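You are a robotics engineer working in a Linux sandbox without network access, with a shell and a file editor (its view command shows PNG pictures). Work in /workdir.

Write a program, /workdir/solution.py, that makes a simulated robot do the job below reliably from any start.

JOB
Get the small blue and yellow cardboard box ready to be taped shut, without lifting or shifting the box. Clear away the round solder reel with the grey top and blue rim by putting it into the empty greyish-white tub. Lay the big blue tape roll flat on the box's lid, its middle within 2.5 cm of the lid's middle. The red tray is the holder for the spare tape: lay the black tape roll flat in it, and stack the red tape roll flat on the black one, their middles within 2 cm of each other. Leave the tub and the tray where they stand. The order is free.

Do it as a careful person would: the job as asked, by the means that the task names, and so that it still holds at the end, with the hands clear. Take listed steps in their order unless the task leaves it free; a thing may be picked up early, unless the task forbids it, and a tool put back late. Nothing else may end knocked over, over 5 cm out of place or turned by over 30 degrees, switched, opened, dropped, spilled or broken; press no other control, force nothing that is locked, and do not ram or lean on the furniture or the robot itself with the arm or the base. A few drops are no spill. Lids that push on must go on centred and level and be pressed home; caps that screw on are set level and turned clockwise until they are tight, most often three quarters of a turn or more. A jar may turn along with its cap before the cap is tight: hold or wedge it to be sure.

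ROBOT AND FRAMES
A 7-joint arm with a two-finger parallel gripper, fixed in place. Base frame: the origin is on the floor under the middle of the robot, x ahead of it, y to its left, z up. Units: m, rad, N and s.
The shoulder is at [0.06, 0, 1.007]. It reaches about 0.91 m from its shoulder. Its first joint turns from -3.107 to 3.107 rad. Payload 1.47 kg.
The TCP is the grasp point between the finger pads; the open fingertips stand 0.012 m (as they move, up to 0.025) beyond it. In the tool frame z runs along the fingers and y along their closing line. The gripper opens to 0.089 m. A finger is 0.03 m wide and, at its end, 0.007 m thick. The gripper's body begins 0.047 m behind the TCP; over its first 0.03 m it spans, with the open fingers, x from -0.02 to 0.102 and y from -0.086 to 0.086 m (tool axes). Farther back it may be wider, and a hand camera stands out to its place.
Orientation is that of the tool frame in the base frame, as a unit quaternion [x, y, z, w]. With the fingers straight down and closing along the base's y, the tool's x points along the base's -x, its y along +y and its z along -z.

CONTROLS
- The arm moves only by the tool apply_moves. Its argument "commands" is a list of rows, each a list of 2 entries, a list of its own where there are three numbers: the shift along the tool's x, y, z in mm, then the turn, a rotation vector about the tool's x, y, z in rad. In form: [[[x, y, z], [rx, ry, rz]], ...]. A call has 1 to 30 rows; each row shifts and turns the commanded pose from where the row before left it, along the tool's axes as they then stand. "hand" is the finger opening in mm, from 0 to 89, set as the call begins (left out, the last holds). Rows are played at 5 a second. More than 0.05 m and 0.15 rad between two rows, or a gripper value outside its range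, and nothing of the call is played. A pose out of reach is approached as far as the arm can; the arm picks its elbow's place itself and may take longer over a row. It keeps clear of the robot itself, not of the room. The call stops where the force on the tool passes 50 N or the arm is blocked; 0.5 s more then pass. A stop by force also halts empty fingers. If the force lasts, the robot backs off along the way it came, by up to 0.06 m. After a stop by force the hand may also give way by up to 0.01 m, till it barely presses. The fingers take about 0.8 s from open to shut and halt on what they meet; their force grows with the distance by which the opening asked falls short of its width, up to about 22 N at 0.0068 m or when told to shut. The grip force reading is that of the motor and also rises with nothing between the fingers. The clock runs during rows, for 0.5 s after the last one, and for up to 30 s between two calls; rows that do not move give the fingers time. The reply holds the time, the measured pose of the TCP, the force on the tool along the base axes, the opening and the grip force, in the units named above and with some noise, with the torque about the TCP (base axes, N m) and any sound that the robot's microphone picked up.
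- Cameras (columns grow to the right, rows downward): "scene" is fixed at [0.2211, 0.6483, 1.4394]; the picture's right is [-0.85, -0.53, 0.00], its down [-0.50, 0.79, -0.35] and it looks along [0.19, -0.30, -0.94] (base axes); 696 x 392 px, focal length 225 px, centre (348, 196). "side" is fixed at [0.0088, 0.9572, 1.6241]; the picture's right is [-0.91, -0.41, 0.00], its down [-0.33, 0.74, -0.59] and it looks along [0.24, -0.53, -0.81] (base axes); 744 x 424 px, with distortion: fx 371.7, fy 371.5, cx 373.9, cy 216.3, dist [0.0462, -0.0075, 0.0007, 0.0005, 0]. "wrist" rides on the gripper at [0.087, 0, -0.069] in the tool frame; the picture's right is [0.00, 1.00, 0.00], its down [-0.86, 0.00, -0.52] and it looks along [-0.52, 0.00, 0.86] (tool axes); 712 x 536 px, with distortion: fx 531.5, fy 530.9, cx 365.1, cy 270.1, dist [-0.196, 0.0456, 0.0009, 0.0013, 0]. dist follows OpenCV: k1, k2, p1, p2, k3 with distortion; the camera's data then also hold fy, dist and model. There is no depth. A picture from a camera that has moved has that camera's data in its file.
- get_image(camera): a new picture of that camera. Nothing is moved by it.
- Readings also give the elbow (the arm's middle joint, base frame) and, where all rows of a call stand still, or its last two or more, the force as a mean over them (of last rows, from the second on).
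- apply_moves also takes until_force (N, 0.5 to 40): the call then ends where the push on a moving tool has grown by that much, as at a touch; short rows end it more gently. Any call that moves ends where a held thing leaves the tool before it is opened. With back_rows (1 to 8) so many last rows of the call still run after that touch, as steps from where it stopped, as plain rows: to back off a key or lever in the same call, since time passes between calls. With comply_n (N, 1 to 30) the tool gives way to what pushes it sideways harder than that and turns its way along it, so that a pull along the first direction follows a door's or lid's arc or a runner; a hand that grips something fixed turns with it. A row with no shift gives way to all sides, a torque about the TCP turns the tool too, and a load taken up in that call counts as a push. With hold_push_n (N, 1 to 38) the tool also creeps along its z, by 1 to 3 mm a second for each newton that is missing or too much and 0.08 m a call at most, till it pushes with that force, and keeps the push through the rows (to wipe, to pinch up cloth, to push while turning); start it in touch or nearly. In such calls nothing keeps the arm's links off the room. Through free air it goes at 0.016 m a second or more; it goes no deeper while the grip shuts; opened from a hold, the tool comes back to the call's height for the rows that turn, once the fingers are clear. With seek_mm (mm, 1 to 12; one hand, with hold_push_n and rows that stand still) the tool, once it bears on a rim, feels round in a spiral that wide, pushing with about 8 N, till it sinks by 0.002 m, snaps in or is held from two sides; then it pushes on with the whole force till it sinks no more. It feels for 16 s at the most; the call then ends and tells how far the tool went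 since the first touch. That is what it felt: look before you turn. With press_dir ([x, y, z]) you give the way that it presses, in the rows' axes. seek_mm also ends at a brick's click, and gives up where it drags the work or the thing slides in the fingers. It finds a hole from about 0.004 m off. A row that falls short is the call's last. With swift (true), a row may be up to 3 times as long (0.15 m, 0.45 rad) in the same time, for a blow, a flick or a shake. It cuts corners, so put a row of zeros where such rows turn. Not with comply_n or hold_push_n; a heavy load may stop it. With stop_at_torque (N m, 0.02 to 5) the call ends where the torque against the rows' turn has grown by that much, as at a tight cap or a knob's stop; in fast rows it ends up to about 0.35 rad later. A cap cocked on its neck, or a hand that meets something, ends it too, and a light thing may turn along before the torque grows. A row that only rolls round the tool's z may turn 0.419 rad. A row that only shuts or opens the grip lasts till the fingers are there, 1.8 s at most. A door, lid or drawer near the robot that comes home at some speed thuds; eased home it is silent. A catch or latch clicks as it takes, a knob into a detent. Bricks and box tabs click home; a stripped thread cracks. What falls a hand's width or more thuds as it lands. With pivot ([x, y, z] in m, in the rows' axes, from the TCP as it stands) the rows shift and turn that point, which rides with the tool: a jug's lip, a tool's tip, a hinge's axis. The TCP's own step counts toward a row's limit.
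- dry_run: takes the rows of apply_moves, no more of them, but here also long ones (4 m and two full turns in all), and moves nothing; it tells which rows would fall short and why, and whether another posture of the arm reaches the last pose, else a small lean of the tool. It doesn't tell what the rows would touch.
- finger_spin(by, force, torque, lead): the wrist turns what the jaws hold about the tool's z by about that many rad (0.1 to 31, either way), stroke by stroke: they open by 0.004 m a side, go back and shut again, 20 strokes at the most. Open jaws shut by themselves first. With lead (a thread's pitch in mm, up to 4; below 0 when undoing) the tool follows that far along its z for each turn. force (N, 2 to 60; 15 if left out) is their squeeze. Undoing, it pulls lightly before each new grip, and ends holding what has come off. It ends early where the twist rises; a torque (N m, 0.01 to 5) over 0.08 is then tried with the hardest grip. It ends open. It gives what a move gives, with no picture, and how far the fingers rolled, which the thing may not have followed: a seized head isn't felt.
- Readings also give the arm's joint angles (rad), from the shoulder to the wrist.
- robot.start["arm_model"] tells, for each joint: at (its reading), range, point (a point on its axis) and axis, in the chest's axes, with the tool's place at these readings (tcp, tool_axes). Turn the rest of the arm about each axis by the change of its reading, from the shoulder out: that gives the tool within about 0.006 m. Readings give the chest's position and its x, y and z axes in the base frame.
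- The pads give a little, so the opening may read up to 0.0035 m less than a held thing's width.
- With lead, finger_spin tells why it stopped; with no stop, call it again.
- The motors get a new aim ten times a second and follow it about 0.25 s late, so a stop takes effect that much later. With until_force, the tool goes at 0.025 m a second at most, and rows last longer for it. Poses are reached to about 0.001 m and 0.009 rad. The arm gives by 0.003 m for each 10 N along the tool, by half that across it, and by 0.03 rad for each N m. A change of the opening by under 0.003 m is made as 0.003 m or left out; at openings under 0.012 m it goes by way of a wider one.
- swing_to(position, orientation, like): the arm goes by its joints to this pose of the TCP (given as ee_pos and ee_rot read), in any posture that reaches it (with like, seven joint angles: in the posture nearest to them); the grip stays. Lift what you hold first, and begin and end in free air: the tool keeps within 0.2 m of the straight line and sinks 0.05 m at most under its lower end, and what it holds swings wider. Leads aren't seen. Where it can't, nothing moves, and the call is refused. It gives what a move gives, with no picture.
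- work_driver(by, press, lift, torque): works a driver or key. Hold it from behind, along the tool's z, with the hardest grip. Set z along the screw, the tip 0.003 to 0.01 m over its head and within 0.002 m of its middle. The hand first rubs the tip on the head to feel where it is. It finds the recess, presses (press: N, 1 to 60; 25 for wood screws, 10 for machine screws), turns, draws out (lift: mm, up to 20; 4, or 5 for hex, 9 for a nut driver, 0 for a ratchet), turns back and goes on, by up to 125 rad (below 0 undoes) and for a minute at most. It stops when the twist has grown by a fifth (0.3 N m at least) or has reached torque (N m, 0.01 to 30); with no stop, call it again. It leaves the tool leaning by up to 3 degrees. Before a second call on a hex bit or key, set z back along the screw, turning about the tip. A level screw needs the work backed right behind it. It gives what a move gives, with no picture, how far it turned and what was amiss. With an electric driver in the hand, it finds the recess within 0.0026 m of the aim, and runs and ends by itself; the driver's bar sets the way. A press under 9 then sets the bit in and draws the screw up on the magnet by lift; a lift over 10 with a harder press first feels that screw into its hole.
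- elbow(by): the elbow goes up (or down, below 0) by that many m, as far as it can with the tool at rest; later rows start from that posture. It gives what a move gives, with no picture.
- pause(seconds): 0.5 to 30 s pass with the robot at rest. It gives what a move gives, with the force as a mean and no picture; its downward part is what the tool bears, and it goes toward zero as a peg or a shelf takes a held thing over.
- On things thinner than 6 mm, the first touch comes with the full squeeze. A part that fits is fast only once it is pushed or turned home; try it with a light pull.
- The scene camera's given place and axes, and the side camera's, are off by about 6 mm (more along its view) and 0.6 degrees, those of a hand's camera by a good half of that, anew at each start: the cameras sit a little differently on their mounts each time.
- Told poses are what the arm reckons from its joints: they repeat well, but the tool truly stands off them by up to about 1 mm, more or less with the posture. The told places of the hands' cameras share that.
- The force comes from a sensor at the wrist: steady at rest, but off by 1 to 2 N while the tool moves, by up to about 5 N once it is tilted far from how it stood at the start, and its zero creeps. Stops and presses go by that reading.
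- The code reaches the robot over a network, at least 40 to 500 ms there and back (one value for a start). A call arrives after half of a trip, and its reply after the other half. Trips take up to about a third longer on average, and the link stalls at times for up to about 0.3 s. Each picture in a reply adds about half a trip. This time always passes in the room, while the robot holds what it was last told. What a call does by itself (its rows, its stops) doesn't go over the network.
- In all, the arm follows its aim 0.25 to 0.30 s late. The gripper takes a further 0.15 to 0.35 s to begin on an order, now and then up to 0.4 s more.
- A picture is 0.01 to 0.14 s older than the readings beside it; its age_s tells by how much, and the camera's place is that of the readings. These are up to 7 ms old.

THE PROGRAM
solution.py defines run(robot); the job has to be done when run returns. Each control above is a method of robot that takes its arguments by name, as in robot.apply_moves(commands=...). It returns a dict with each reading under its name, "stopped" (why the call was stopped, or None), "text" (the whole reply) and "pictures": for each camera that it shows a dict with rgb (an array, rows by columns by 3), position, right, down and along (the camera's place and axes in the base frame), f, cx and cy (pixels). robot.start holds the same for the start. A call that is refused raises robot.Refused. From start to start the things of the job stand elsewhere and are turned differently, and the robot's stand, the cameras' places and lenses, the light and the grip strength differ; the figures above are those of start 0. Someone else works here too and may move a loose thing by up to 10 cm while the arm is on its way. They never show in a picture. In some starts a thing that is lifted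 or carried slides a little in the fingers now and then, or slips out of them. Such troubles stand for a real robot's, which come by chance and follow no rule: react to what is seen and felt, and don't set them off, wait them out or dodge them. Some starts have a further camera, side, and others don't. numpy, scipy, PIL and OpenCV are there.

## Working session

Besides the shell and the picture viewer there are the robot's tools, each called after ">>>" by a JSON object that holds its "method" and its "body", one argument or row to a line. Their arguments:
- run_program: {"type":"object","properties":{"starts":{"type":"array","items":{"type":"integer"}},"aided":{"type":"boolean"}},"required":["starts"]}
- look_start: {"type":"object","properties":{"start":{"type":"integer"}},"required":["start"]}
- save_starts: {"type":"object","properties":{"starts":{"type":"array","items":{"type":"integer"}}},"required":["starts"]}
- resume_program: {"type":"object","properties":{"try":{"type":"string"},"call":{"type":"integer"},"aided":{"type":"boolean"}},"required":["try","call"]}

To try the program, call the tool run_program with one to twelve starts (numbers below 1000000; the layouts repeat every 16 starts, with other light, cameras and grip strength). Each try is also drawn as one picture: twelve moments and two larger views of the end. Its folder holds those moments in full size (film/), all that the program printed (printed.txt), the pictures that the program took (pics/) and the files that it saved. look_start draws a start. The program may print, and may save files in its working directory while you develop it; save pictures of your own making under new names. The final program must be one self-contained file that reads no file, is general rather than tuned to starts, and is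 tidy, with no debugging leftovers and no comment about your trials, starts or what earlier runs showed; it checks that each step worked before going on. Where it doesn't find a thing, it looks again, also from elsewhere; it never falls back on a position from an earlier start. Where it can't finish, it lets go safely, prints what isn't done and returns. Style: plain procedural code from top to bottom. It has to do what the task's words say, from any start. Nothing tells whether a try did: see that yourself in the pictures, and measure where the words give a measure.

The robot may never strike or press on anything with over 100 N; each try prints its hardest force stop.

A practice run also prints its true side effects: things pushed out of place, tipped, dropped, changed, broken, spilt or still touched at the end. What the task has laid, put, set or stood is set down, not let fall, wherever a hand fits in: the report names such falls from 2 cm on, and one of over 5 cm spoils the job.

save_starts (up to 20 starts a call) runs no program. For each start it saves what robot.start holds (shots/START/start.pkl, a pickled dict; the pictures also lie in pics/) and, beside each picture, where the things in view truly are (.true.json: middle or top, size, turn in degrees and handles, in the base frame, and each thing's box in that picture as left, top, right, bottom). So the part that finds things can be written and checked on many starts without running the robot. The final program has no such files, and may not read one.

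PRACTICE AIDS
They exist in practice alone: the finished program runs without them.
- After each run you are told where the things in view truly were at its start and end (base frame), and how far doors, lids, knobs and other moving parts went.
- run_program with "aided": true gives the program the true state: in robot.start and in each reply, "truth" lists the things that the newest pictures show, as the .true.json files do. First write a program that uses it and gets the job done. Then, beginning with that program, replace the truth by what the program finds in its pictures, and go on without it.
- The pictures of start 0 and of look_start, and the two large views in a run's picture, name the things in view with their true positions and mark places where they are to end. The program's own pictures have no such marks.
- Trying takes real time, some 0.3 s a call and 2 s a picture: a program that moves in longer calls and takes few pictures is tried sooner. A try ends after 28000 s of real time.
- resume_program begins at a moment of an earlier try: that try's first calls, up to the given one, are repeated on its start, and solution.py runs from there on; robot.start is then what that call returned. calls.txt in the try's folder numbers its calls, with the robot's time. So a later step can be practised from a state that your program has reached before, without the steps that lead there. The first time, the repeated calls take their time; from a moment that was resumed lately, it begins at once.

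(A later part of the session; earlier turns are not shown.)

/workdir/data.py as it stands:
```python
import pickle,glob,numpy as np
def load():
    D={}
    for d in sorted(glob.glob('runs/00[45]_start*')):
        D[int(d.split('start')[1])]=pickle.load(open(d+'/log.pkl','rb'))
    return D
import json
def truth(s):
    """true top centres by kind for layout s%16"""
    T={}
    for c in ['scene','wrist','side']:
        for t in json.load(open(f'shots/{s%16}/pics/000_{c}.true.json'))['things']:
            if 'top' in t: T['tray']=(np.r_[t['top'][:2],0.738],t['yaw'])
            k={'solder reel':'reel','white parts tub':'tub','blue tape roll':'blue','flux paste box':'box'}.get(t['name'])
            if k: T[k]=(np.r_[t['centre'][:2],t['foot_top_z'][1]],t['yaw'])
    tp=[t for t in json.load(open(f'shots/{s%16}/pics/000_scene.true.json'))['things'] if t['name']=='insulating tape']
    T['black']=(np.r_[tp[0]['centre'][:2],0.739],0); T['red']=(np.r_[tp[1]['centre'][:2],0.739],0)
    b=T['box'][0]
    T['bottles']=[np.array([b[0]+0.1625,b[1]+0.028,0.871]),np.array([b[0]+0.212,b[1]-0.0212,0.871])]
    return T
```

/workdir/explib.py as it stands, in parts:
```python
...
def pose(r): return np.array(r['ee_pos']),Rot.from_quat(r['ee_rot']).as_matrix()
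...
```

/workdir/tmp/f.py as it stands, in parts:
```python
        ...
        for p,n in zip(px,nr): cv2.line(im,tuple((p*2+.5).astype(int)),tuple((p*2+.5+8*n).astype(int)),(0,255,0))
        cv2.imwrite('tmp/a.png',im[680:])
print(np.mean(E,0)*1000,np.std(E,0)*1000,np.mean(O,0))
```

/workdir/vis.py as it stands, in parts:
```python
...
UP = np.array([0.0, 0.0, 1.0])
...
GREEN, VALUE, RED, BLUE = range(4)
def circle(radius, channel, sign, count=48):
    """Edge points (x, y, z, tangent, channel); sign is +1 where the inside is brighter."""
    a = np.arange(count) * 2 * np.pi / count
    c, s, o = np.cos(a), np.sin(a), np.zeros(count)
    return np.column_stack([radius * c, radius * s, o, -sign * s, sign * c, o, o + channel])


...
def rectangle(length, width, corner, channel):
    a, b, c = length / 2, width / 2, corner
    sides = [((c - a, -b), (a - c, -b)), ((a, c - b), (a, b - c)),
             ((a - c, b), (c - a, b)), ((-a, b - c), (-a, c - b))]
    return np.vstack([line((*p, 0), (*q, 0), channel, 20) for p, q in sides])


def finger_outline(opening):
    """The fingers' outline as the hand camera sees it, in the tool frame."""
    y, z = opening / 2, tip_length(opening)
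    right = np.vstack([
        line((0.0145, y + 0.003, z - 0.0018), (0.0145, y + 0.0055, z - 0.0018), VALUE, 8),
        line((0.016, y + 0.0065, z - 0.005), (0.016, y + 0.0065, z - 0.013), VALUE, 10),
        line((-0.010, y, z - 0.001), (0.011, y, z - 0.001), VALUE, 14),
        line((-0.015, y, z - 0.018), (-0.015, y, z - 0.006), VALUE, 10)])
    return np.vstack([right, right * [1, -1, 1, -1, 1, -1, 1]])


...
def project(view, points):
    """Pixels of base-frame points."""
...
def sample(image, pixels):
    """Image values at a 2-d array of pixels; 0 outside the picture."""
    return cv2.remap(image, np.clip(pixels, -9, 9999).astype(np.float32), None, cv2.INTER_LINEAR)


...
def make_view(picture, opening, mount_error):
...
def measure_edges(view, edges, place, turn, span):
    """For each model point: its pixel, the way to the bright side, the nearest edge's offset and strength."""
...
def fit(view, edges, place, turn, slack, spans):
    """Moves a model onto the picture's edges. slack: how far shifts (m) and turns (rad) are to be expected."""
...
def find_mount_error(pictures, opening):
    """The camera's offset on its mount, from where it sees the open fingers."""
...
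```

```bash
cd /workdir; python3 - <<'E'
s=open('vis.py').read()
s=s.replace("z - 0.0018","z - 0.0015")
s=s.replace('''def finger_outline(opening):''','''SMALL_CORE = np.vstack([circle(0.0204, GREEN, 1), circle(0.01715, GREEN, -1)])
# A thing's place is the middle of its top face. "rests" lists the heights above the bench on which it may lie.
THINGS = {
    'black': {'radius': 0.031, 'height': 0.019, 'rests': (0.002, 0.025), 'face': 0.026, 'edges': SMALL_CORE},
    'red': {'radius': 0.031, 'height': 0.019, 'rests': (0.002, 0.025), 'face': 0.026,
            'edges': np.vstack([SMALL_CORE, circle(0.0311, RED, 1)])},
    'blue': {'radius': 0.047, 'height': 0.030, 'rests': (0.0, 0.015, 0.030), 'face': 0.039,
             'edges': np.vstack([circle(0.0305, GREEN, 1), circle(0.0278, GREEN, -1), circle(0.0468, BLUE, 1)])},
    'reel': {'radius': 0.0285, 'height': 0.024, 'rests': (0.002, 0.030), 'face': 0.027,
             'edges': np.vstack([circle(0.0255, GREEN, 1), circle(0.0255, BLUE, -1), circle(0.0068, RED, 1, 12)])},
    'tub': {'radius': 0.042, 'height': 0.060, 'rests': (0.0,), 'face': 0.036,
            'edges': np.vstack([circle(0.0417, GREEN, 1, 72), circle(0.0383, GREEN, -1, 36)])},
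    'box': {'radius': 0.058, 'height': 0.030, 'rests': (0.0,), 'face': 0.036, 'turns': 24,
            'edges': rectangle(0.080, 0.090, 0.003, VALUE)},
    'tray': {'radius': 0.072, 'height': 0.018, 'rests': (0.0,), 'face': 0.048, 'turns': 24,
             'edges': rectangle(0.110, 0.115, 0.014, RED)},
    'red cap': {'radius': 0.027, 'height': 0.151, 'rests': (0.0,), 'face': 0.008, 'edges': circle(0.015, RED, 1)},
    'blue cap': {'radius': 0.027, 'height': 0.151, 'rests': (0.0,), 'face': 0.008, 'edges': circle(0.015, BLUE, 1)},
}


def finger_outline(opening):''')
s+='''

def plane_pixels(view, centre, half, cell):
    """The pixels of a square grid on the level plane through centre; rows run along y."""
    axis = np.arange(-round(half / cell), round(half / cell) + 1) * cell
    grid = np.stack(np.broadcast_arrays(axis[None, :], axis[:, None], 0.0), -1) + centre
    return grid, project(view, grid)


def gaze_point(view, height):
    along = view['axes'][:, 2]
    return view['place'] + along * (height - view['place'][2]) / along[2]


def find_bench_height(views):
    """The height of the plane on which neighbouring pictures show the same grain."""
    def agreement(height, cell):
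        total = 0.0
        for pair in zip(views, views[1:]):
            centre = np.mean([gaze_point(view, height) for view in pair], 0)
            grains = []
            for view in pair:
                pixels = plane_pixels(view, centre, 0.24, cell)[1]
                flat = sample(cv2.GaussianBlur(view['channels'][GREEN], (0, 0), 400 * cell), pixels)
                grain = flat - cv2.GaussianBlur(flat, (0, 0), 2.5)
                grains.append(np.tanh(grain / 4) * cv2.erode(sample(view['free'], pixels), np.ones((7, 7))))
            total += (grains[0] * grains[1]).sum()
        return total
    rough = max(np.arange(0.60, 0.88, 0.008), key=lambda z: agreement(z, 0.005))
    return max(rough + np.arange(-0.008, 0.0081, 0.001), key=lambda z: agreement(z, 0.002))


def yaw_matrix(yaw):
    return Rotation.from_rotvec(yaw * UP).as_matrix()


def candidates(view, name, centre, half, count):
    """The places and turns on a level plane where the picture's edges suit the thing best."""
    thing = THINGS[name]
    cell = 0.003 if 'turns' in thing else 0.0015
    size = int(np.abs(thing['edges'][:, :2]).max() * 1.42 / cell) + 2
    grid, pixels = plane_pixels(view, centre, half + size * cell, cell)
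    free = cv2.erode(sample(view['free'], pixels), np.ones((3, 3))) > 0.99
    blur = 0.5 * cell * view['focal'][0] / (view['place'][2] - centre[2])
    slopes = {}
    for channel in np.unique(thing['edges'][:, 6]).astype(int):
        flat = sample(cv2.GaussianBlur(view['channels'][channel], (0, 0), blur), pixels)
        slope = [cv2.Sobel(flat, cv2.CV_32F, 1 - k, k) / 4 for k in (0, 1)]
        slopes[channel] = [s * free / np.sqrt(slope[0] ** 2 + slope[1] ** 2 + 15 ** 2) for s in slope]
    turns = [yaw_matrix(np.pi * k / thing.get('turns', 1)) for k in range(thing.get('turns', 1))]
    scores = np.zeros((len(turns), *free.shape), np.float32)
    for score, turn in zip(scores, turns):
        for channel, slope in slopes.items():
            edges = thing['edges'][thing['edges'][:, 6] == channel]
            cells = np.round(edges[:, :3] @ turn.T / cell).astype(int) + size
            bright = np.cross(UP, edges[:, 3:6] @ turn.T) / len(thing['edges'])
            for k in (0, 1):
                kernel = np.zeros((2 * size + 1, 2 * size + 1), np.float32)
                np.add.at(kernel, (cells[:, 1], cells[:, 0]), bright[:, k])
                score += cv2.filter2D(slope[k], -1, kernel, borderType=cv2.BORDER_CONSTANT)
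    best, found = scores.max(0), []
    best[np.abs(grid - centre).max(-1) > half + cell] = 0
    for _ in range(count):
        at = np.unravel_index(best.argmax(), best.shape)
        if best[at] < 0.15:
            break
        found.append((grid[at], turns[scores[:, at[0], at[1]].argmax()]))
        cv2.circle(best, (int(at[1]), int(at[0])), int(0.009 / cell), 0, -1)
    return found


def ring_colour(view, place, turn, radius):
    pixels = project(view, place + circle(radius, 0, 1)[None, :, :3] @ turn.T)
    free = sample(view['free'], pixels)[0] > 0.99
    return np.median(sample(view['rgb'], pixels)[0][free], 0) + 1.0 if free.any() else np.ones(3)


def colour_suits(view, name, place, turn):
    r, g, b = face = ring_colour(view, place, turn, THINGS[name]['face'])
    grey = np.ptp(face) < 0.25 * face.max() + 6
    if name == 'black':
        core = ring_colour(view, place, turn, 0.0188)
        return grey and core[0] > 1.15 * r and core[0] > 1.05 * core[2]
    if name == 'tub':
        return grey
    if name == 'reel':
        label = ring_colour(view, place, turn, 0.017)
        return b / r > 1.08 * label[2] / label[0] and np.ptp(label) < 0.3 * label.max()
    if name == 'box':
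        return b > 0.95 * r and b > 60
    if name in ('blue', 'blue cap'):
        return b > 1.15 * r and b > 1.08 * g
    return r > 1.2 * max(g, b)


def refine(view, name, place, turn, lift=0.01, tilt=0.0):
    """Fits a thing near a guessed pose. Returns a sighting, or None if the picture does not bear it out."""
    thing = THINGS[name]
    scale = view['focal'][0] / np.linalg.norm(place - view['place'])
    spans = np.maximum(np.array([0.004, 0.003, 0.002, 0.001, 0.0007]) * scale, 2)
    slack = [0.01, 0.01, lift, tilt, tilt, 0.2 if 'turns' in thing else 0.0]
    place, turn, match, seen = fit(view, thing['edges'], place, turn, slack, spans)
    if DEBUG is not None: DEBUG.append((name, place, match, seen, colour_suits(view, name, place, turn), ring_colour(view, place, turn, THINGS[name]['face'])))
    if match < 0.6 or seen < 0.3 or not colour_suits(view, name, place, turn):
        return None
    return {'place': place, 'turn': turn, 'match': match, 'seen': seen}
DEBUG = None


def detect(view, name, bench, near=None, half=0.38):
    """The best sighting of a thing in one picture, or None."""
    thing, sightings = THINGS[name], []
    for rest in thing['rests']:
        height = bench + rest + thing['height']
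        centre = gaze_point(view, height) if near is None else np.array([near[0], near[1], height])
        for place, turn in candidates(view, name, centre, half, 3):
            sightings.append(refine(view, name, place, turn, lift=0.01 if len(thing['rests']) > 1 else 0.001))
    return max(filter(None, sightings), key=lambda s: s['match'] * np.sqrt(s['seen']), default=None)
'''
open('vis.py','w').write(s)
E
cat > tmp/h.py <<'E'
import sys,time; sys.path.insert(0,'.')
from data import *; import vis; from vis import *
np.set_printoptions(precision=2,suppress=True,linewidth=200)
D=load(); R=[]
for s,L in D.items():
    t0=time.time()
    pics=[r['pictures']['wrist'] for n,r in L]
    e,m=find_mount_error(pics[:4],0.0888); T=truth(s); T['red cap']=(T['bottles'][0],0);T['blue cap']=(T['bottles'][1],0)
    V=[make_view(p,0.0888,e) for p in pics]
    b=find_bench_height(V[:4]); t1=time.time()
    for i,v in enumerate(V):
        for k in THINGS:
            vis.DEBUG=[]
            detect(v,k,b,half=0.38 if i<4 else 0.25)
            for n,p,ma,se,ok,col in vis.DEBUG: R.append((s,i,k,(p-T[k][0])*1000,ma,se,ok,col))
    print(s,round(b,4),round(t1-t0,1),round(time.time()-t1,1),end=' | ')
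pickle.dump(R,open('tmp/R.pkl','wb'))
E
cat > tmp/h2.py <<'E'
import pickle,numpy as np
np.set_printoptions(precision=2,suppress=True,linewidth=200)
R=pickle.load(open('tmp/R.pkl','rb'))
for k in dict.fromkeys(r[2] for r in R):
    A=[r for r in R if r[2]==k]
    tr=[r for r in A if np.linalg.norm(r[3][:2])<12]; fa=[r for r in A if np.linalg.norm(r[3][:2])>=12]
    best={}
    for r in tr:
        if r[1]<4 and r[6] and r[4]*r[5]**.5>best.get(r[0],(0,))[0]: best[r[0]]=(r[4]*r[5]**.5,r)
    print(k,'n',len(best),'best survey q',np.sort([b[0] for b in best.values()])[:5],'err max',np.abs([b[1][3] for b in best.values()]).max(0),'mean',np.mean([b[1][3] for b in best.values()],0))
    f=sorted([r for r in fa if r[6] and r[5]>=.3],key=lambda r:-r[4]*r[5]**.5)[:4]
    print('   false:',[(r[0],r[1],round(float(r[4]),2),round(float(r[5]),2),r[3][:2].round().tolist()) for r in f])
    print('   colour rejects:',[(r[0],r[1],r[7].tolist()) for r in tr if not r[6] and r[4]>.7 and r[5]>.5][:4])
    idx={'black':4,'red':5,'tray':6,'reel':7,'box':7,'blue':8,'tub':9}.get(k)
    if idx:
        c={}
        for r in tr:
            if r[1]==idx and r[4]>c.get(r[0],(0,))[0]: c[r[0]]=(r[4],r[3])
        print('   close n',len(c),np.sort([x[0] for x in c.values()])[:4],np.abs([x[1] for x in c.values()]).max(0),np.mean([x[1] for x in c.values()],0))
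E
time python3 tmp/h.py; python3 tmp/h2.py
```

```text
16 0.727 1.1 15.0 | 17 0.721 0.9 13.9 | 18 0.721 0.9 14.3 | 19 0.722 0.9 14.4 | 20 0.72 0.9 15.1 | 21 0.718 0.9 14.3 | 22 0.719 0.8 13.7 | 23 0.72 0.8 13.9 | 24 0.721 1.0 14.3 | 25 0.721 0.9 14.0 | 26 0.723 0.9 14.3 | 27 0.721 0.9 14.4 | 28 0.72 0.9 14.7 | 29 0.723 0.9 14.2 | 30 0.721 0.9 15.0 | 31 0.721 1.0 14.9 | black n 16 best survey q [1. 1. 1. 1. 1.] err max [3.58 3.58 3.16] mean [-0.87  0.29  1.42]
   false: [(29, 3, 0.89, 1.0, [1.0, -14.0]), (19, 2, 0.92, 0.54, [-7.0, 12.0]), (30, 1, 1.0, 0.39, [-19.0, 11.0]), (23, 1, 0.51, 1.0, [-10.0, 9.0])]
   colour rejects: []
   close n 16 [1. 1. 1. 1.] [2.34 1.16 0.79] [-0.54 -0.23  0.09]
red n 16 best survey q [0.97 0.99 0.99 0.99 0.99] err max [3.34 2.62 9.  ] mean [ 0.2  -0.22  4.17]
   false: [(24, 2, 0.81, 0.55, [4.0, 11.0]), (31, 2, 0.65, 0.72, [-6.0, 13.0]), (25, 4, 0.51, 0.6, [26.0, -16.0]), (25, 3, 0.4, 0.85, [28.0, 128.0])]
   colour rejects: []
   close n 16 [0.96 0.97 0.97 0.97] [2.54 1.57 0.77] [-0.86 -0.22  0.06]
blue n 16 best survey q [0.98 0.99 0.99 0.99 0.99] err max [2.8  2.73 5.72] mean [ 0.4  -0.19  2.72]
   false: [(21, 2, 0.88, 0.36, [21.0, -9.0]), (29, 2, 0.93, 0.31, [13.0, -7.0]), (31, 2, 0.74, 0.48, [16.0, -12.0]), (18, 2, 0.7, 0.47, [12.0, -14.0])]
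   colour rejects: []
   close n 16 [0.96 0.99 0.99 1.  ] [1.73 1.72 0.79] [-0.08 -0.43  0.28]
reel n 16 best survey q [0.76 0.76 0.79 0.81 0.81] err max [3.67 2.41 3.25] mean [-0.45 -0.38  0.7 ]
   false: [(28, 8, 0.9, 1.0, [-138.0, -31.0]), (31, 8, 0.9, 1.0, [-178.0, 42.0]), (27, 8, 0.9, 1.0, [-216.0, 106.0]), (21, 8, 0.9, 1.0, [-181.0, 37.0])]
   colour rejects: []
   close n 16 [0.94 0.94 0.94 0.94] [2.23 1.59 0.7 ] [-0.58 -0.64  0.17]
tub n 16 best survey q [0.81 0.83 1.   1.   1.  ] err max [3.97 4.73 6.86] mean [-0.13 -1.24  1.28]
   false: [(20, 2, 0.38, 1.0, [318.0, -238.0]), (18, 0, 0.37, 1.0, [248.0, 44.0]), (18, 2, 0.36, 1.0, [303.0, -181.0]), (21, 6, 0.35, 1.0, [273.0, -358.0])]
   colour rejects: []
   close n 16 [0.42 0.45 0.52 0.8 ] [1.62 1.54 6.86] [ 0.09 -0.35  0.77]
box n 14 best survey q [0.51 0.57 0.95 0.96 1.  ] err max [3.85 3.81 6.98] mean [-0.34 -0.78  1.  ]
   false: [(27, 2, 0.67, 1.0, [482.0, -254.0]), (17, 3, 0.66, 1.0, [384.0, -197.0]), (24, 3, 0.66, 1.0, [387.0, -195.0]), (16, 3, 0.69, 0.89, [379.0, -202.0])]
   colour rejects: [(19, 1, [165.0, 188.5, 141.5]), (23, 1, [136.5, 158.0, 122.0]), (23, 1, [136.5, 158.0, 122.0])]
   close n 16 [0.5  0.55 0.57 0.58] [2.61 1.99 7.09] [-0.66 -0.66  0.65]
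tray n 16 best survey q [0.75 0.76 0.77 0.88 0.95] err max [3.98 3.03 6.76] mean [0.43 0.04 1.23]
   false: [(20, 4, 0.97, 0.46, [12.0, 5.0]), (16, 4, 0.79, 0.59, [6.0, -13.0]), (24, 2, 0.58, 0.96, [9.0, 14.0]), (16, 1, 0.75, 0.57, [-55.0, 430.0])]
   colour rejects: []
   close n 16 [0.5  0.51 0.66 0.75] [1.65 5.34 7.04] [0.2  0.34 1.01]
red cap n 16 best survey q [0.89 0.94 0.96 0.98 0.98] err max [4.91 4.75 6.9 ] mean [-1.17 -0.29  1.16]
   false: [(26, 5, 0.96, 1.0, [190.0, -131.0]), (25, 4, 1.0, 0.58, [34.0, -321.0]), (28, 7, 0.67, 0.62, [-122.0, -43.0]), (30, 4, 0.5, 1.0, [108.0, -188.0])]
   colour rejects: []
blue cap n 16 best survey q [0.65 0.67 0.67 0.8  0.81] err max [4.31 3.36 6.92] mean [-1.13 -0.78  1.18]
   false: [(30, 7, 0.63, 0.83, [-231.0, 60.0]), (26, 7, 0.69, 0.67, [-241.0, 76.0]), (27, 2, 0.56, 1.0, [-40.0, -89.0]), (26, 1, 0.7, 0.62, [-14.0, 5.0])]
   colour rejects: []
real	4m6.259s
user	4m7.557s
sys	0m2.526s
```

```bash
cd /workdir; cat > tmp/i.py <<'E'
import sys,time; sys.path.insert(0,'.')
from data import *; import vis; from vis import *
np.set_printoptions(precision=2,suppress=True,linewidth=200)
D=load(); tiles=[]
k=sys.argv[1]; idxs=eval(sys.argv[2]); out=[]
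for s,L in D.items():
    pics=[r['pictures']['wrist'] for n,r in L]
    e,m=find_mount_error(pics[:4],0.0888); T=truth(s)
    for i in idxs:
        v=make_view(pics[i],0.0888,e)
        vis.DEBUG=[]
        ed=THINGS[k]['edges']
        sc=v['focal'][0]/np.linalg.norm(T[k][0]-v['place'])
        p,t,ma,se=fit(v,ed,T[k][0],yaw_matrix(np.radians(T[k][1])),[.01,.01,.01,0,0,.2],np.maximum(np.array([0.004, 0.003, 0.002, 0.001, 0.0007]) * sc, 2))
        if se<.5: continue
        px,nr,off,st,seen=measure_edges(v,ed,p,t,3)
        c=project(v,T[k][0]); h=0.085*sc; z=300/(2*h)
        M=np.array([[z,0,150-z*c[0]],[0,z,150-z*c[1]]])
        im=cv2.warpAffine(v['rgb'][:,:,::-1].copy(),M,(300,300))
        for q,o,a in zip(px,off,st): cv2.circle(im,tuple((M@np.r_[q,1]).round().astype(int)),1,(0,255,0) if abs(o)<max(1,0.0005*sc) and a>10 else (0,0,255),-1)
        cv2.putText(im,f'{s} {i} {ma:.2f} {((p-T[k][0])*1000).round(1)}',(2,14),0,.45,(0,255,255))
        out.append((ma,im))
out.sort(key=lambda x:x[0]); ims=[o[1] for o in out[:10]]
cv2.imwrite('tmp/a.png',np.vstack([np.hstack(ims[:5]),np.hstack(ims[5:10])]))
E
python3 tmp/i.py box "(0,1,2,3,7)"; cp tmp/a.png tmp/b.png; python3 tmp/i.py tray "(1,2,3,6)"; python3 -c "
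import cv2,numpy as np; cv2.imwrite('tmp/a.png',np.vstack([cv2.imread('tmp/b.png'),cv2.imread('tmp/a.png')]))"
```

```text
(no output)
```

View /workdir/tmp/a.png

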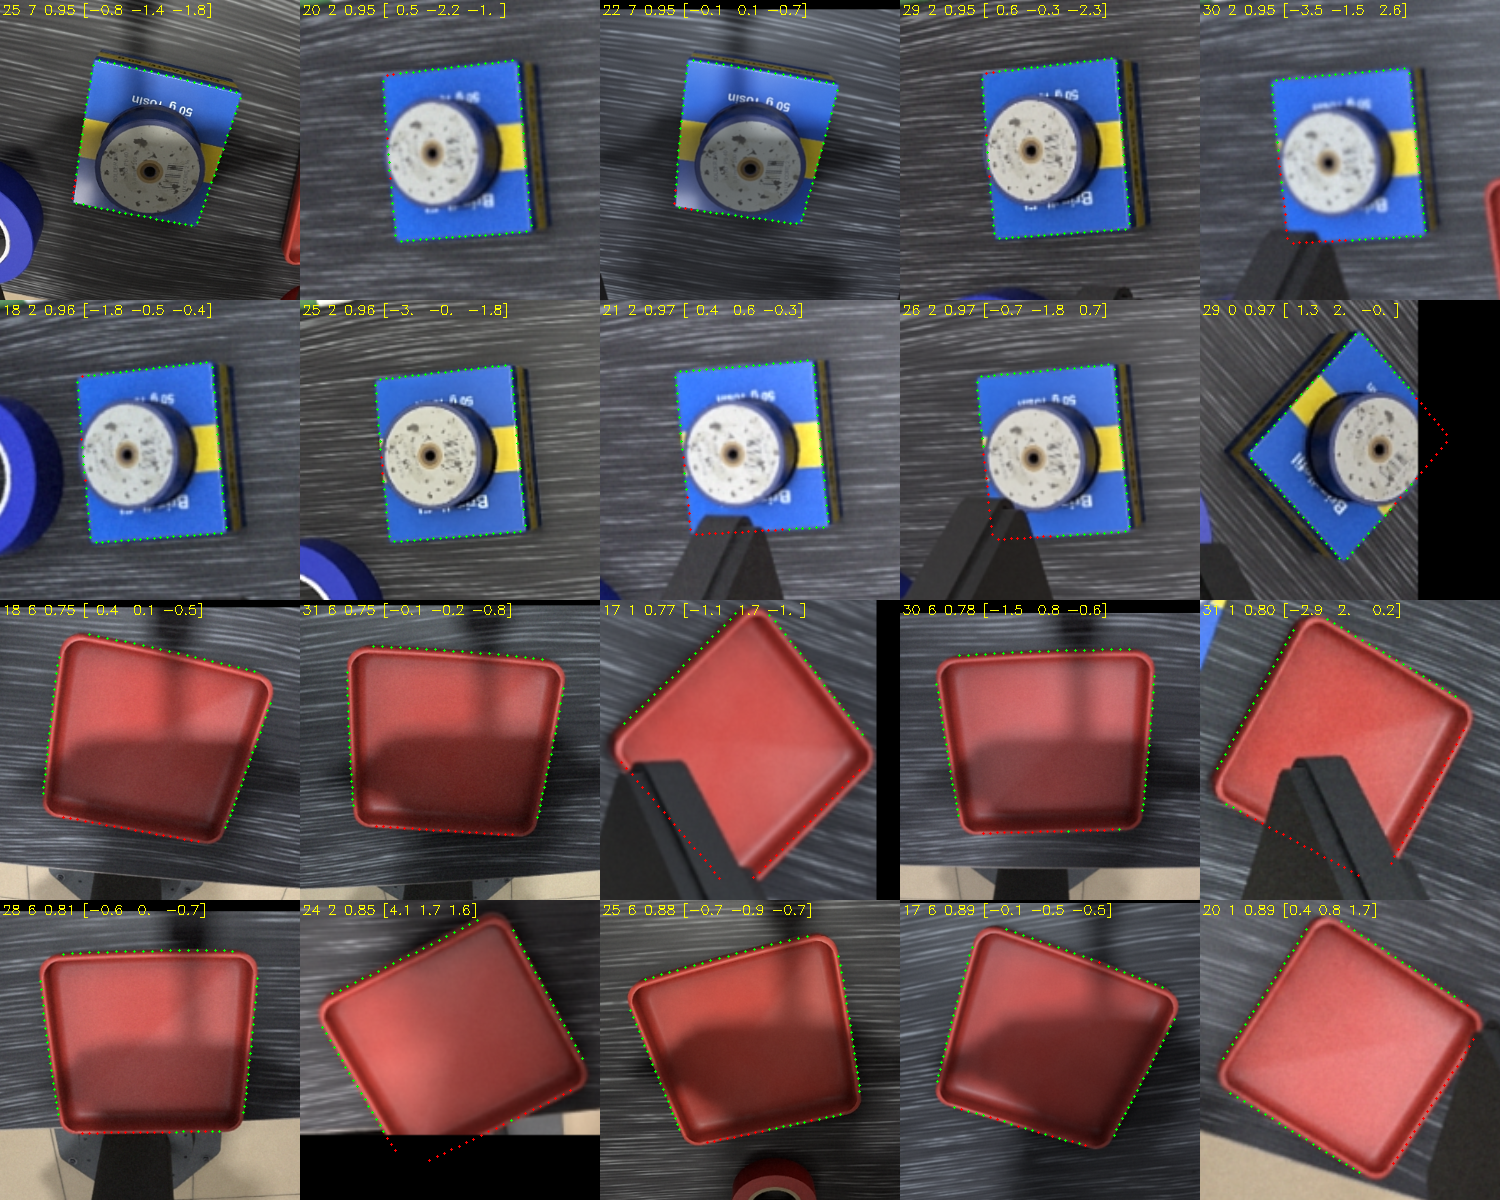

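```bash
cd /workdir; cat > main.py <<'E'
"""Clears the solder reel into the tub, lays the blue roll on the box and stacks the spare tapes in the tray.

Everything is found with the hand camera, by fitting outlines of known size to the edges in its pictures.
A pose of the tool is (x, y, z, yaw, lean): yaw is the heading of the camera's side of the hand, and lean
tips the fingers that way, which lengthens the reach.
"""
import cv2
import numpy as np
from scipy.spatial.transform import Rotation

UP = np.array([0.0, 0.0, 1.0])
RISE = np.array([0.0, 0.0, 1.0, 0.0, 0.0])
STILL = [[0.0, 0.0, 0.0], [0.0, 0.0, 0.0]]
STEPS = [('black', 'tray'), ('red', 'black'), ('reel', 'tub'), ('blue', 'box')]
WORDS = {'black': 'lay the black tape in the tray', 'red': 'stack the red tape on the black one',
         'reel': 'put the solder reel into the tub', 'blue': 'lay the blue roll on the box'}

CAMERA_AT = np.array([0.0869, 0.0, -0.0696])
CAMERA_AXES = np.array([[0.0, -0.8558, -0.5173], [1.0, 0.0, 0.0], [0.0, -0.5173, 0.8558]])
CAMERA_DOWN = 0.54      # the lean at which the camera looks straight down
WIDE_OPEN = 0.089
SAFE_HEIGHT = 0.20      # of the TCP over the bench: the fingers pass over the bottles
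CARRY_HEIGHT = 0.045    # of a carried thing over the bench: it passes over the low clutter
TRAY_FLOOR = 0.004

# width: what the jaws take; approach: their opening on the way down; bite: how far the pads reach below the
# top; aside: how far the thing's middle lies from the TCP. The blue roll is too wide and is taken by its wall.
GRIPS = {'black': {'width': 0.062, 'approach': 0.080, 'bite': 0.014, 'aside': 0.0},
         'red': {'width': 0.062, 'approach': 0.080, 'bite': 0.014, 'aside': 0.0},
         'reel': {'width': 0.057, 'approach': 0.076, 'bite': 0.007, 'aside': 0.0},
         'blue': {'width': 0.023, 'approach': 0.046, 'bite': 0.022, 'aside': 0.0352}}


# ------------------------------------------------------------------ outlines of the things and of the hand

GREEN, VALUE, RED, BLUE = range(4)


def circle(radius, channel=GREEN, sign=1, count=48):
    """Edge points as rows (x, y, z, tangent, channel); sign is 1 where the inside is the brighter side."""
    angle = np.arange(count) * 2 * np.pi / count
    c, s, o = np.cos(angle), np.sin(angle), np.zeros(count)
    return np.column_stack([radius * c, radius * s, o, -sign * s, sign * c, o, o + channel])


def line(start, end, channel, count):
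    """Edge points along a line whose left side is the brighter one."""
    start, end = np.array(start, float), np.array(end, float)
    along = (end - start) / np.linalg.norm(end - start)
    return np.array([[*point, *along, channel] for point in np.linspace(start, end, count)])


def rectangle(length, width, corner, channel):
    a, b, c = length / 2, width / 2, corner
    sides = [((c - a, -b), (a - c, -b)), ((a, c - b), (a, b - c)),
             ((a - c, b), (c - a, b)), ((-a, b - c), (-a, c - b))]
    return np.vstack([line((*start, 0), (*end, 0), channel, 20) for start, end in sides])


TAPE_CORE = np.vstack([circle(0.0204), circle(0.01715, sign=-1)])

# A thing's place is the middle of its top. rests: heights over the bench at which to look for its foot;
# face: a radius at which it shows its colour; turns: how many headings to try for one that is not round.
THINGS = {
    'black': {'radius': 0.031, 'height': 0.019, 'rests': (0.002, 0.026), 'face': 0.026, 'edges': TAPE_CORE},
    'red': {'radius': 0.031, 'height': 0.019, 'rests': (0.002, 0.026), 'face': 0.026,
            'edges': np.vstack([TAPE_CORE, circle(0.0311, RED)])},
    'blue': {'radius': 0.047, 'height': 0.030, 'rests': (0.0, 0.015, 0.030), 'face': 0.039,
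             'edges': np.vstack([circle(0.0305), circle(0.0278, sign=-1), circle(0.0468, BLUE)])},
    'reel': {'radius': 0.0285, 'height': 0.024, 'rests': (0.004, 0.030), 'face': 0.027,
             'edges': np.vstack([circle(0.0255), circle(0.0255, BLUE, -1), circle(0.0068, RED, count=12)])},
    'tub': {'radius': 0.042, 'height': 0.060, 'rests': (0.0,), 'face': 0.036,
            'edges': np.vstack([circle(0.0417, count=72), circle(0.0383, sign=-1, count=36)])},
    'box': {'radius': 0.040, 'height': 0.030, 'rests': (0.0,), 'face': 0.038, 'turns': 24,
            'edges': rectangle(0.080, 0.090, 0.003, VALUE)},
    'tray': {'radius': 0.055, 'height': 0.018, 'rests': (0.0,), 'face': 0.048, 'turns': 24, 'rounded': 0.0012,
             'edges': rectangle(0.110, 0.115, 0.014, RED)},
    'red-capped bottle': {'radius': 0.027, 'height': 0.151, 'rests': (0.0,), 'face': 0.008,
                          'edges': circle(0.015, RED)},
    'blue-capped bottle': {'radius': 0.027, 'height': 0.151, 'rests': (0.0,), 'face': 0.008,
                           'edges': circle(0.015, BLUE)},
}


def tip_length(opening):
    """How far the fingertips stand beyond the TCP; they swing on links of 55 mm."""
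    return np.sqrt(0.055 ** 2 - (opening / 2 - 0.009) ** 2) - 0.030


def finger_outline(opening):
    """The fingers' outline as the hand camera sees it, in the tool frame."""
    y, z = opening / 2, tip_length(opening)
    right = np.vstack([line((0.0145, y + 0.003, z - 0.0015), (0.0145, y + 0.0055, z - 0.0015), VALUE, 8),
                       line((0.016, y + 0.0065, z - 0.005), (0.016, y + 0.0065, z - 0.013), VALUE, 10),
                       line((-0.010, y, z - 0.001), (0.011, y, z - 0.001), VALUE, 14),
                       line((-0.015, y, z - 0.018), (-0.015, y, z - 0.006), VALUE, 10)])
    return np.vstack([right, right * [1, -1, 1, -1, 1, -1, 1]])


def hand_points(opening):
    """Points on the outside of the fingers, the links, the body and the camera, in the tool frame."""
    y, z = opening / 2, tip_length(opening)
    slices = [(-0.015, 0.015, y + 0.007, z), (-0.012, 0.012, y + 0.014, z - 0.012),
              (-0.015, 0.015, y + 0.018, z - 0.04), (-0.008, 0.008, 0.060 + 0.3 * opening, -0.045),
              (-0.008, 0.008, 0.060 + 0.3 * opening, -0.075)]
    points = [(x, side * half, depth) for back, front, half, depth in slices
              for x in (back, 0.0, front) for side in (-1, 1)]
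    blocks = [(-0.027, 0.027, 0.055, -0.047), (-0.033, 0.033, 0.055, -0.09), (-0.038, 0.038, 0.052, -0.13),
              (-0.040, 0.040, 0.058, -0.17), (-0.057, -0.03, 0.019, -0.08), (-0.057, -0.03, 0.019, -0.12),
              (0.07, 0.112, 0.018, -0.06), (0.03, 0.112, 0.018, -0.10)]
    points += [(x, across, depth) for back, front, half, depth in blocks
               for x in np.linspace(back, front, 4) for across in np.linspace(-half, half, 5)]
    return np.array(points)


def body_points(name, place, turn, margin=0.0):
    """Points round the top and the foot of a round thing."""
    thing = THINGS[name]
    ring = circle(thing['radius'] + margin, count=20)[:, :3]
    return place + np.vstack([ring + margin * UP, ring - (thing['height'] + margin) * UP]) @ turn.T


def yaw_matrix(yaw):
    return Rotation.from_rotvec(yaw * UP).as_matrix()


def orientation(pose):
    return Rotation.from_euler('ZY', [pose[3], -pose[4]]).as_matrix() * [1, -1, -1]


# ------------------------------------------------------------------ finding things in pictures

def project(view, points):
    """The pixels of points in the base frame."""
    local = (points - view['place']) @ view['axes']
    depth = np.maximum(local[..., 2], 0.01)
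    x, y = local[..., 0] / depth, local[..., 1] / depth
    k1, k2, p1, p2, k3 = view['dist']
    r2 = x * x + y * y
    gain = 1 + r2 * (k1 + r2 * (k2 + r2 * k3))
    u = x * gain + 2 * p1 * x * y + p2 * (r2 + 2 * x * x)
    v = y * gain + 2 * p2 * x * y + p1 * (r2 + 2 * y * y)
    return np.clip(np.stack([u, v], -1) * view['focal'] + view['centre'], -9999, 9999)


def sample(image, pixels):
    """An image's values at a grid of pixels; 0 outside it."""
    return cv2.remap(image, pixels.astype(np.float32), None, cv2.INTER_LINEAR)


def hide(view, points):
    """Marks the part of the picture that a convex body covers."""
    cv2.fillConvexPoly(view['free'], cv2.convexHull(project(view, points).round().astype(np.int32)), 0)


def make_view(picture, opening, mount_error):
    """A hand camera picture with its geometry, its colour channels and the part the fingers leave free."""
    axes = np.column_stack([picture[key] for key in ('right', 'down', 'along')])
    tool = Rotation.from_matrix(axes @ CAMERA_AXES.T).as_matrix()
    r, g, b = np.moveaxis(cv2.GaussianBlur(picture['rgb'].astype(np.float32), (0, 0), 0.7), -1, 0)
    view = {'place': picture['position'] + tool @ mount_error, 'axes': axes,
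            'tcp': picture['position'] - tool @ CAMERA_AT, 'tool': tool,
            'focal': np.array([picture['f'], picture.get('fy', picture['f'])]),
            'centre': np.array([picture['cx'], picture['cy']]) - 0.5, 'dist': picture.get('dist', np.zeros(5)),
            'rgb': picture['rgb'], 'free': np.ones(r.shape, np.float32),
            'channels': [g, np.maximum(np.maximum(r, g), b), r - np.maximum(g, b), b - np.maximum(r, g)]}
    profile = ((-0.001, 0.001), (0.008, 0.001), (0.013, -0.015), (0.025, -0.05), (-0.001, -0.05))
    for side in (-1, 1):
        finger = [(x, side * (opening / 2 + y), tip_length(opening) + z) for x in (-0.017, 0.017) for y, z in profile]
        hide(view, view['tcp'] + np.array(finger) @ tool.T)
    return view


def measure_edges(view, edges, place, turn, span):
    """For each point of an outline: its pixel, the way to its bright side, the offset and the strength of the
    picture's edge within about span pixels, and whether the point is in view."""
    points = place + edges[:, :3] @ turn.T
    pixels = project(view, points)
    along = project(view, points + 0.0005 * edges[:, 3:6] @ turn.T) - pixels
    normal = along[:, ::-1] * [1, -1] / (np.linalg.norm(along, axis=1, keepdims=True) + 1e-9)
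    steps = np.arange(-2 * np.ceil(span) - 3, 2 * np.ceil(span) + 4) / 2
    probes = pixels[:, None] + steps[None, :, None] * normal[:, None]
    profile = np.zeros(probes.shape[:2], np.float32)
    for channel in np.unique(edges[:, 6]).astype(int):
        rows = edges[:, 6] == channel
        profile[rows] = sample(view['channels'][channel], probes[rows])
    free = sample(view['free'], probes) > 0.99
    slope = (profile[:, 4:] - profile[:, :-4]) * (free[:, 4:] & free[:, :-4])
    before, at, after, steps = slope[:, :-2], slope[:, 1:-1], slope[:, 2:], steps[3:-3]
    peaks = at * (at >= before) * (at > after) * np.exp(-0.5 * (steps / span) ** 2)
    best = np.arange(len(edges)), peaks.argmax(1)
    bend = np.minimum(before[best] - 2 * at[best] + after[best], -1e-6)
    offset = steps[best[1]] + np.clip(0.25 * (before[best] - after[best]) / bend, -0.25, 0.25)
    middle = free.shape[1] // 2
    shown = free[:, middle - 4:middle + 5].all(1)
    return pixels, normal, offset, at[best] * (peaks[best] > 0) * shown, shown


def fit(view, edges, place, turn, slack, spans, tolerance=0.0005):
    """Moves an outline onto the picture's edges; slack tells what shifts (m) and turns (rad) are likely.
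    Returns its pose, the share of its visible points that lie on an edge, and the share that is visible."""
    slack, change = np.array(slack, float), np.zeros(6)

    def moved(by):
        return place + by[:3] * slack[:3], turn @ Rotation.from_rotvec(by[3:] * slack[3:]).as_matrix()

    for span in spans:
        pixels, normal, offset, strength, _ = measure_edges(view, edges, *moved(change), span)
        nudged = [moved(change + nudge) for nudge in 1e-3 * np.eye(6)]
        jacobian = np.column_stack([((project(view, p + edges[:, :3] @ r.T) - pixels) * normal).sum(1) / 1e-3
                                    for p, r in nudged])
        step = np.zeros(6)
        for scale in (span, span / 2, span / 4, span / 4):
            weight = np.clip(strength / 15, 0, 1) / (1 + ((offset - jacobian @ step) / scale) ** 2) ** 2 / span ** 2
            step = np.linalg.solve(jacobian.T @ (jacobian * weight[:, None]) + np.eye(6),
                                   jacobian.T @ (weight * offset) - change)
        change = change + step
    end_place, end_turn = moved(change)
    limit = max(1.0, tolerance * view['focal'][0] / np.linalg.norm(end_place - view['place']))
    _, _, offset, strength, shown = measure_edges(view, edges, end_place, end_turn, limit + 2)
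    agree = np.clip(strength / 12, 0, 1) * (np.abs(offset) < limit)
    return end_place, end_turn, agree.sum() / max(shown.sum(), 1), shown.mean()


def find_mount_error(pictures, opening):
    """How the camera sits off its told place, from where it sees the fingers against a changing background."""
    view = make_view(dict(pictures[0], rgb=np.max([p['rgb'] for p in pictures], 0)), opening, np.zeros(3))
    view['free'][:] = 1
    place, _, match, _ = fit(view, finger_outline(opening), view['tcp'], view['tool'],
                             [0.01, 0.01, 0.01, 0, 0, 0], (30, 20, 12, 6, 4, 4))
    return view['tool'].T @ (view['tcp'] - place) * (match > 0.6)


def plane_pixels(view, centre, half, cell):
    """A square grid on the level plane through centre, and its pixels."""
    axis = np.arange(-round(half / cell), round(half / cell) + 1) * cell
    grid = np.stack(np.broadcast_arrays(axis[None, :], axis[:, None], 0.0), -1) + centre
    return grid, project(view, grid)


def gaze_point(view, height):
    along = view['axes'][:, 2]
    return view['place'] + along * (height - view['place'][2]) / along[2]


def find_bench_height(views):
    """The height of the plane on which neighbouring pictures show the same grain."""
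    def agreement(height, cell):
        total = 0.0
        for pair in zip(views, views[1:]):
            centre, product = np.mean([gaze_point(view, height) for view in pair], 0), 1.0
            for view in pair:
                pixels = plane_pixels(view, centre, 0.24, cell)[1]
                flat = sample(cv2.GaussianBlur(view['channels'][GREEN], (0, 0), 400 * cell), pixels)
                grain = np.tanh((flat - cv2.GaussianBlur(flat, (0, 0), 2.5)) / 4)
                product = product * grain * cv2.erode(sample(view['free'], pixels), np.ones((7, 7)))
            total += product.sum()
        return total

    rough = max(np.arange(0.60, 0.88, 0.008), key=lambda height: agreement(height, 0.005))
    return max(rough + np.arange(-8, 9) * 0.001, key=lambda height: agreement(height, 0.002))


def candidates(view, name, centre, half):
    """The few poses on a level plane at which the picture's slopes suit a thing's outline best."""
    thing = THINGS[name]
    cell = 0.003 if 'turns' in thing else 0.0015
    size = int(np.linalg.norm(thing['edges'][:, :2], axis=1).max() / cell) + 2
    grid, pixels = plane_pixels(view, centre, half + size * cell, cell)
    free = cv2.erode(sample(view['free'], pixels), np.ones((3, 3))) > 0.99
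    blur = 0.5 * cell * view['focal'][0] / max(view['place'][2] - centre[2], 0.05)
    turns = [yaw_matrix(np.pi * k / thing.get('turns', 1)) for k in range(thing.get('turns', 1))]
    scores = np.zeros((len(turns), *free.shape), np.float32)
    for channel in np.unique(thing['edges'][:, 6]).astype(int):
        edges = thing['edges'][thing['edges'][:, 6] == channel]
        flat = sample(cv2.GaussianBlur(view['channels'][channel], (0, 0), blur), pixels)
        slopes = np.array([cv2.Sobel(flat, cv2.CV_32F, 1 - k, k) / 4 for k in (0, 1)])
        slopes *= free / np.sqrt((slopes ** 2).sum(0) + 15 ** 2)
        for score, turn in zip(scores, turns):
            cells = np.round(edges[:, :3] @ turn.T / cell).astype(int) + size
            bright = np.cross(UP, edges[:, 3:6] @ turn.T) / len(thing['edges'])
            for k in (0, 1):
                kernel = np.zeros((2 * size + 1, 2 * size + 1), np.float32)
                np.add.at(kernel, (cells[:, 1], cells[:, 0]), bright[:, k])
                score += cv2.filter2D(slopes[k], -1, kernel, borderType=cv2.BORDER_CONSTANT)
    best, found = scores.max(0) * (np.abs(grid - centre).max(-1) <= half), []
    while len(found) < 3 and best.max() > 0.12:
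        row, column = np.unravel_index(best.argmax(), best.shape)
        turn = turns[scores[:, row, column].argmax()]
        found.append([(grid[row, column], turn @ yaw_matrix(extra)) for extra in (0, np.pi / 2)[:len(turns)]])
        cv2.circle(best, (int(column), int(row)), int(0.009 / cell), 0, -1)
    return sum(found, [])


def ring_colours(view, place, turn, radius):
    pixels = project(view, place + circle(radius)[None, :, :3] @ turn.T)
    free = sample(view['free'], pixels)[0] > 0.99
    return sample(view['rgb'], pixels)[0][free] + 1.0 if free.any() else np.ones((1, 3))


def colour_suits(view, name, place, turn):
    colours = ring_colours(view, place, turn, THINGS[name]['face'])
    r, g, b = face = np.median(colours, 0)
    grey = np.ptp(face) < 0.25 * face.max() + 6
    if name == 'black':
        core = np.median(ring_colours(view, place, turn, 0.0188), 0)
        return grey and core[0] > 1.15 * r and core[0] > 1.05 * core[2]
    if name == 'reel':
        label = np.median(ring_colours(view, place, turn, 0.019), 0)
        return b / r > 1.08 * label[2] / label[0] and np.ptp(label) < 0.3 * label.max() and label[1] > 1.1 * g
    if name == 'tub':
        return grey
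    if name == 'box':
        return np.mean((colours[:, 2] > 1.25 * colours[:, 0]) | (colours[:, 2] > 245)) > 0.3
    if name.startswith('blue'):
        return b > 1.15 * r and b > 1.08 * g
    return r > 1.2 * max(g, b)


def refine(view, name, place, turn, lift=0.005, tilt=0.0):
    """Fits a thing near a guessed pose. Returns a sighting, or None if the picture does not bear it out."""
    thing = THINGS[name]
    scale = view['focal'][0] / np.linalg.norm(place - view['place'])
    spans = np.maximum(scale * np.array([0.004, 0.003, 0.002, 0.0015, 0.001, 0.0007]), 2)
    slack = [0.01, 0.01, lift, tilt, tilt, 0.2 * ('turns' in thing)]
    place, turn, match, shown = fit(view, thing['edges'], place, turn, slack, spans, thing.get('rounded', 0.0005))
    if match < 0.62 or shown < 0.3 or not colour_suits(view, name, place, turn):
        return None
    return {'place': place, 'turn': turn, 'match': match, 'shown': shown}


def quality(sighting):
    return sighting['match'] * np.sqrt(sighting['shown']) if sighting else 0.0


def refine_tilted(view, name, place, turn):
    """Like refine, for a thing that may have tipped some way."""
    tilts = [np.zeros(3)] + [size * way[:3] for size in (0.25, 0.5) for way in circle(1.0, count=6)]
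    return max((refine(view, name, place, turn @ Rotation.from_rotvec(tilt).as_matrix(), 0.01, 0.2)
                for tilt in tilts), key=quality)


def detect(view, name, bench, near=None, half=0.38):
    """The best sighting of a thing in one picture, or None."""
    thing, guesses = THINGS[name], []
    for rest in thing['rests']:
        height = bench + rest + thing['height']
        centre = gaze_point(view, height) if near is None else np.array([near[0], near[1], height])
        guesses += candidates(view, name, centre, half)
    best = max((refine(view, name, *guess) for guess in guesses), key=quality, default=None)
    if name in GRIPS and near is not None and (best is None or best['match'] < 0.8):
        tilted = max((refine_tilted(view, name, *guess) for guess in guesses), key=quality, default=None)
        if tilted and tilted['match'] > 0.75 and quality(tilted) > quality(best) + 0.1:
            best = tilted
    return best


# ------------------------------------------------------------------ moving the arm

def azimuth(job, place):
    return np.arctan2(place[1] - job['shoulder'][1], place[0] - job['shoulder'][0])


def current_pose(job):
    """The measured pose, with the yaw counted the way the last joint is wound."""
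    place = np.array(job['reply']['ee_pos'])
    tool = Rotation.from_quat(job['reply']['ee_rot']).as_matrix()
    wound = azimuth(job, place) - job['reply']['joint angles'][6]
    yaw = wound + (np.arctan2(tool[0, 1], -tool[1, 1]) - wound + np.pi) % (2 * np.pi) - np.pi
    return np.array([*place, yaw, np.arctan2(tool[2, 0], -tool[2, 2])])


def within_reach(job, pose):
    fingers = orientation(pose)[:, 2]
    wrist = pose[:3] - job['hand length'] * fingers - job['shoulder']
    along = wrist @ fingers
    across = np.linalg.norm(wrist - along * fingers) - job['wrist offset']
    return np.hypot(along, across) < job['arm length'] - 0.012


def move(job, goal, pace=0.03, **options):
    """Takes the tool straight to a pose, pace metres a row on average. Tells whether it got there."""
    start = current_pose(job)
    count = int(max(np.linalg.norm((goal - start)[:3]) / pace, np.linalg.norm((goal - start)[3:]) / 0.085)) + 1
    shares = np.linspace(0, 1, count + 1)[1:]
    if 'until_force' not in options:
        shares = (1 - np.cos(np.pi * shares)) / 2
    for first in range(0, count, 30):
        place, tool = np.array(job['reply']['ee_pos']), Rotation.from_quat(job['reply']['ee_rot']).as_matrix()
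        rows = []
        for share in shares[first:first + 30]:
            pose = start + share * (goal - start)
            shift, turn = tool.T @ (pose[:3] - place), Rotation.from_matrix(tool.T @ orientation(pose)).as_rotvec()
            shift, turn = shift / max(1, np.linalg.norm(shift) / 0.049), turn / max(1, np.linalg.norm(turn) / 0.149)
            rows.append([(1000 * shift).tolist(), turn.tolist()])
            place, tool = place + tool @ shift, tool @ Rotation.from_rotvec(turn).as_matrix()
        job['reply'] = job['robot'].apply_moves(commands=rows, **options)
        if job['reply']['stopped']:
            return False
    miss = current_pose(job) - goal
    return np.linalg.norm(miss[:3]) < 0.01 and np.linalg.norm(miss[3:]) < 0.06


def set_hand(job, opening):
    """Opens or shuts the fingers and returns the opening at which they came to rest."""
    job['reply'] = job['robot'].apply_moves(commands=[STILL], hand=1000 * opening)
    for _ in range(3):
        before = job['reply']['opening']
        if abs(before - opening) < 0.002:
            break
        job['reply'] = job['robot'].apply_moves(commands=[STILL])
        if abs(job['reply']['opening'] - before) < 0.0005:
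            break
    return job['reply']['opening']


def at_least(pose, height):
    return pose + max(height - pose[2], 0) * RISE


def travel(job, goal):
    """Takes the empty hand to a pose, passing above everything on the bench."""
    height = job['bench'] + SAFE_HEIGHT
    start = current_pose(job)
    if np.linalg.norm((goal - start)[:2]) < 0.015 and np.linalg.norm((goal - start)[3:]) < 0.05:
        return move(job, goal)
    if start[2] < height - 0.005:
        move(job, at_least(start, height))
    start, over = current_pose(job), at_least(goal, height)
    if start[2] < height - 0.02:
        return False
    if not all(within_reach(job, pose) for pose in np.linspace(start, over, 12)[1:]):
        middle = (start + over) / 2
        middle[:2] += 0.2 * (job['shoulder'][:2] - middle[:2])
        move(job, middle)
    return (move(job, over) or move(job, over)) and (goal[2] >= height or move(job, goal))


# ------------------------------------------------------------------ looking

def take_view(job):
    picture = job['robot'].get_image(camera='wrist')['pictures']['wrist']
    return make_view(picture, job['reply']['opening'], job['mount error'])


def camera_pose(job, point, yaw, lean, distance):
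    """The tool's pose at which the camera looks at a point from a distance."""
    pose = np.array([0.0, 0.0, 0.0, yaw, lean])
    pose[:3] = point - orientation(pose) @ (CAMERA_AT + distance * CAMERA_AXES[:, 2])
    return pose


def sweep(job, headings, radius, lean):
    """Pictures from high up, along an arc round the robot."""
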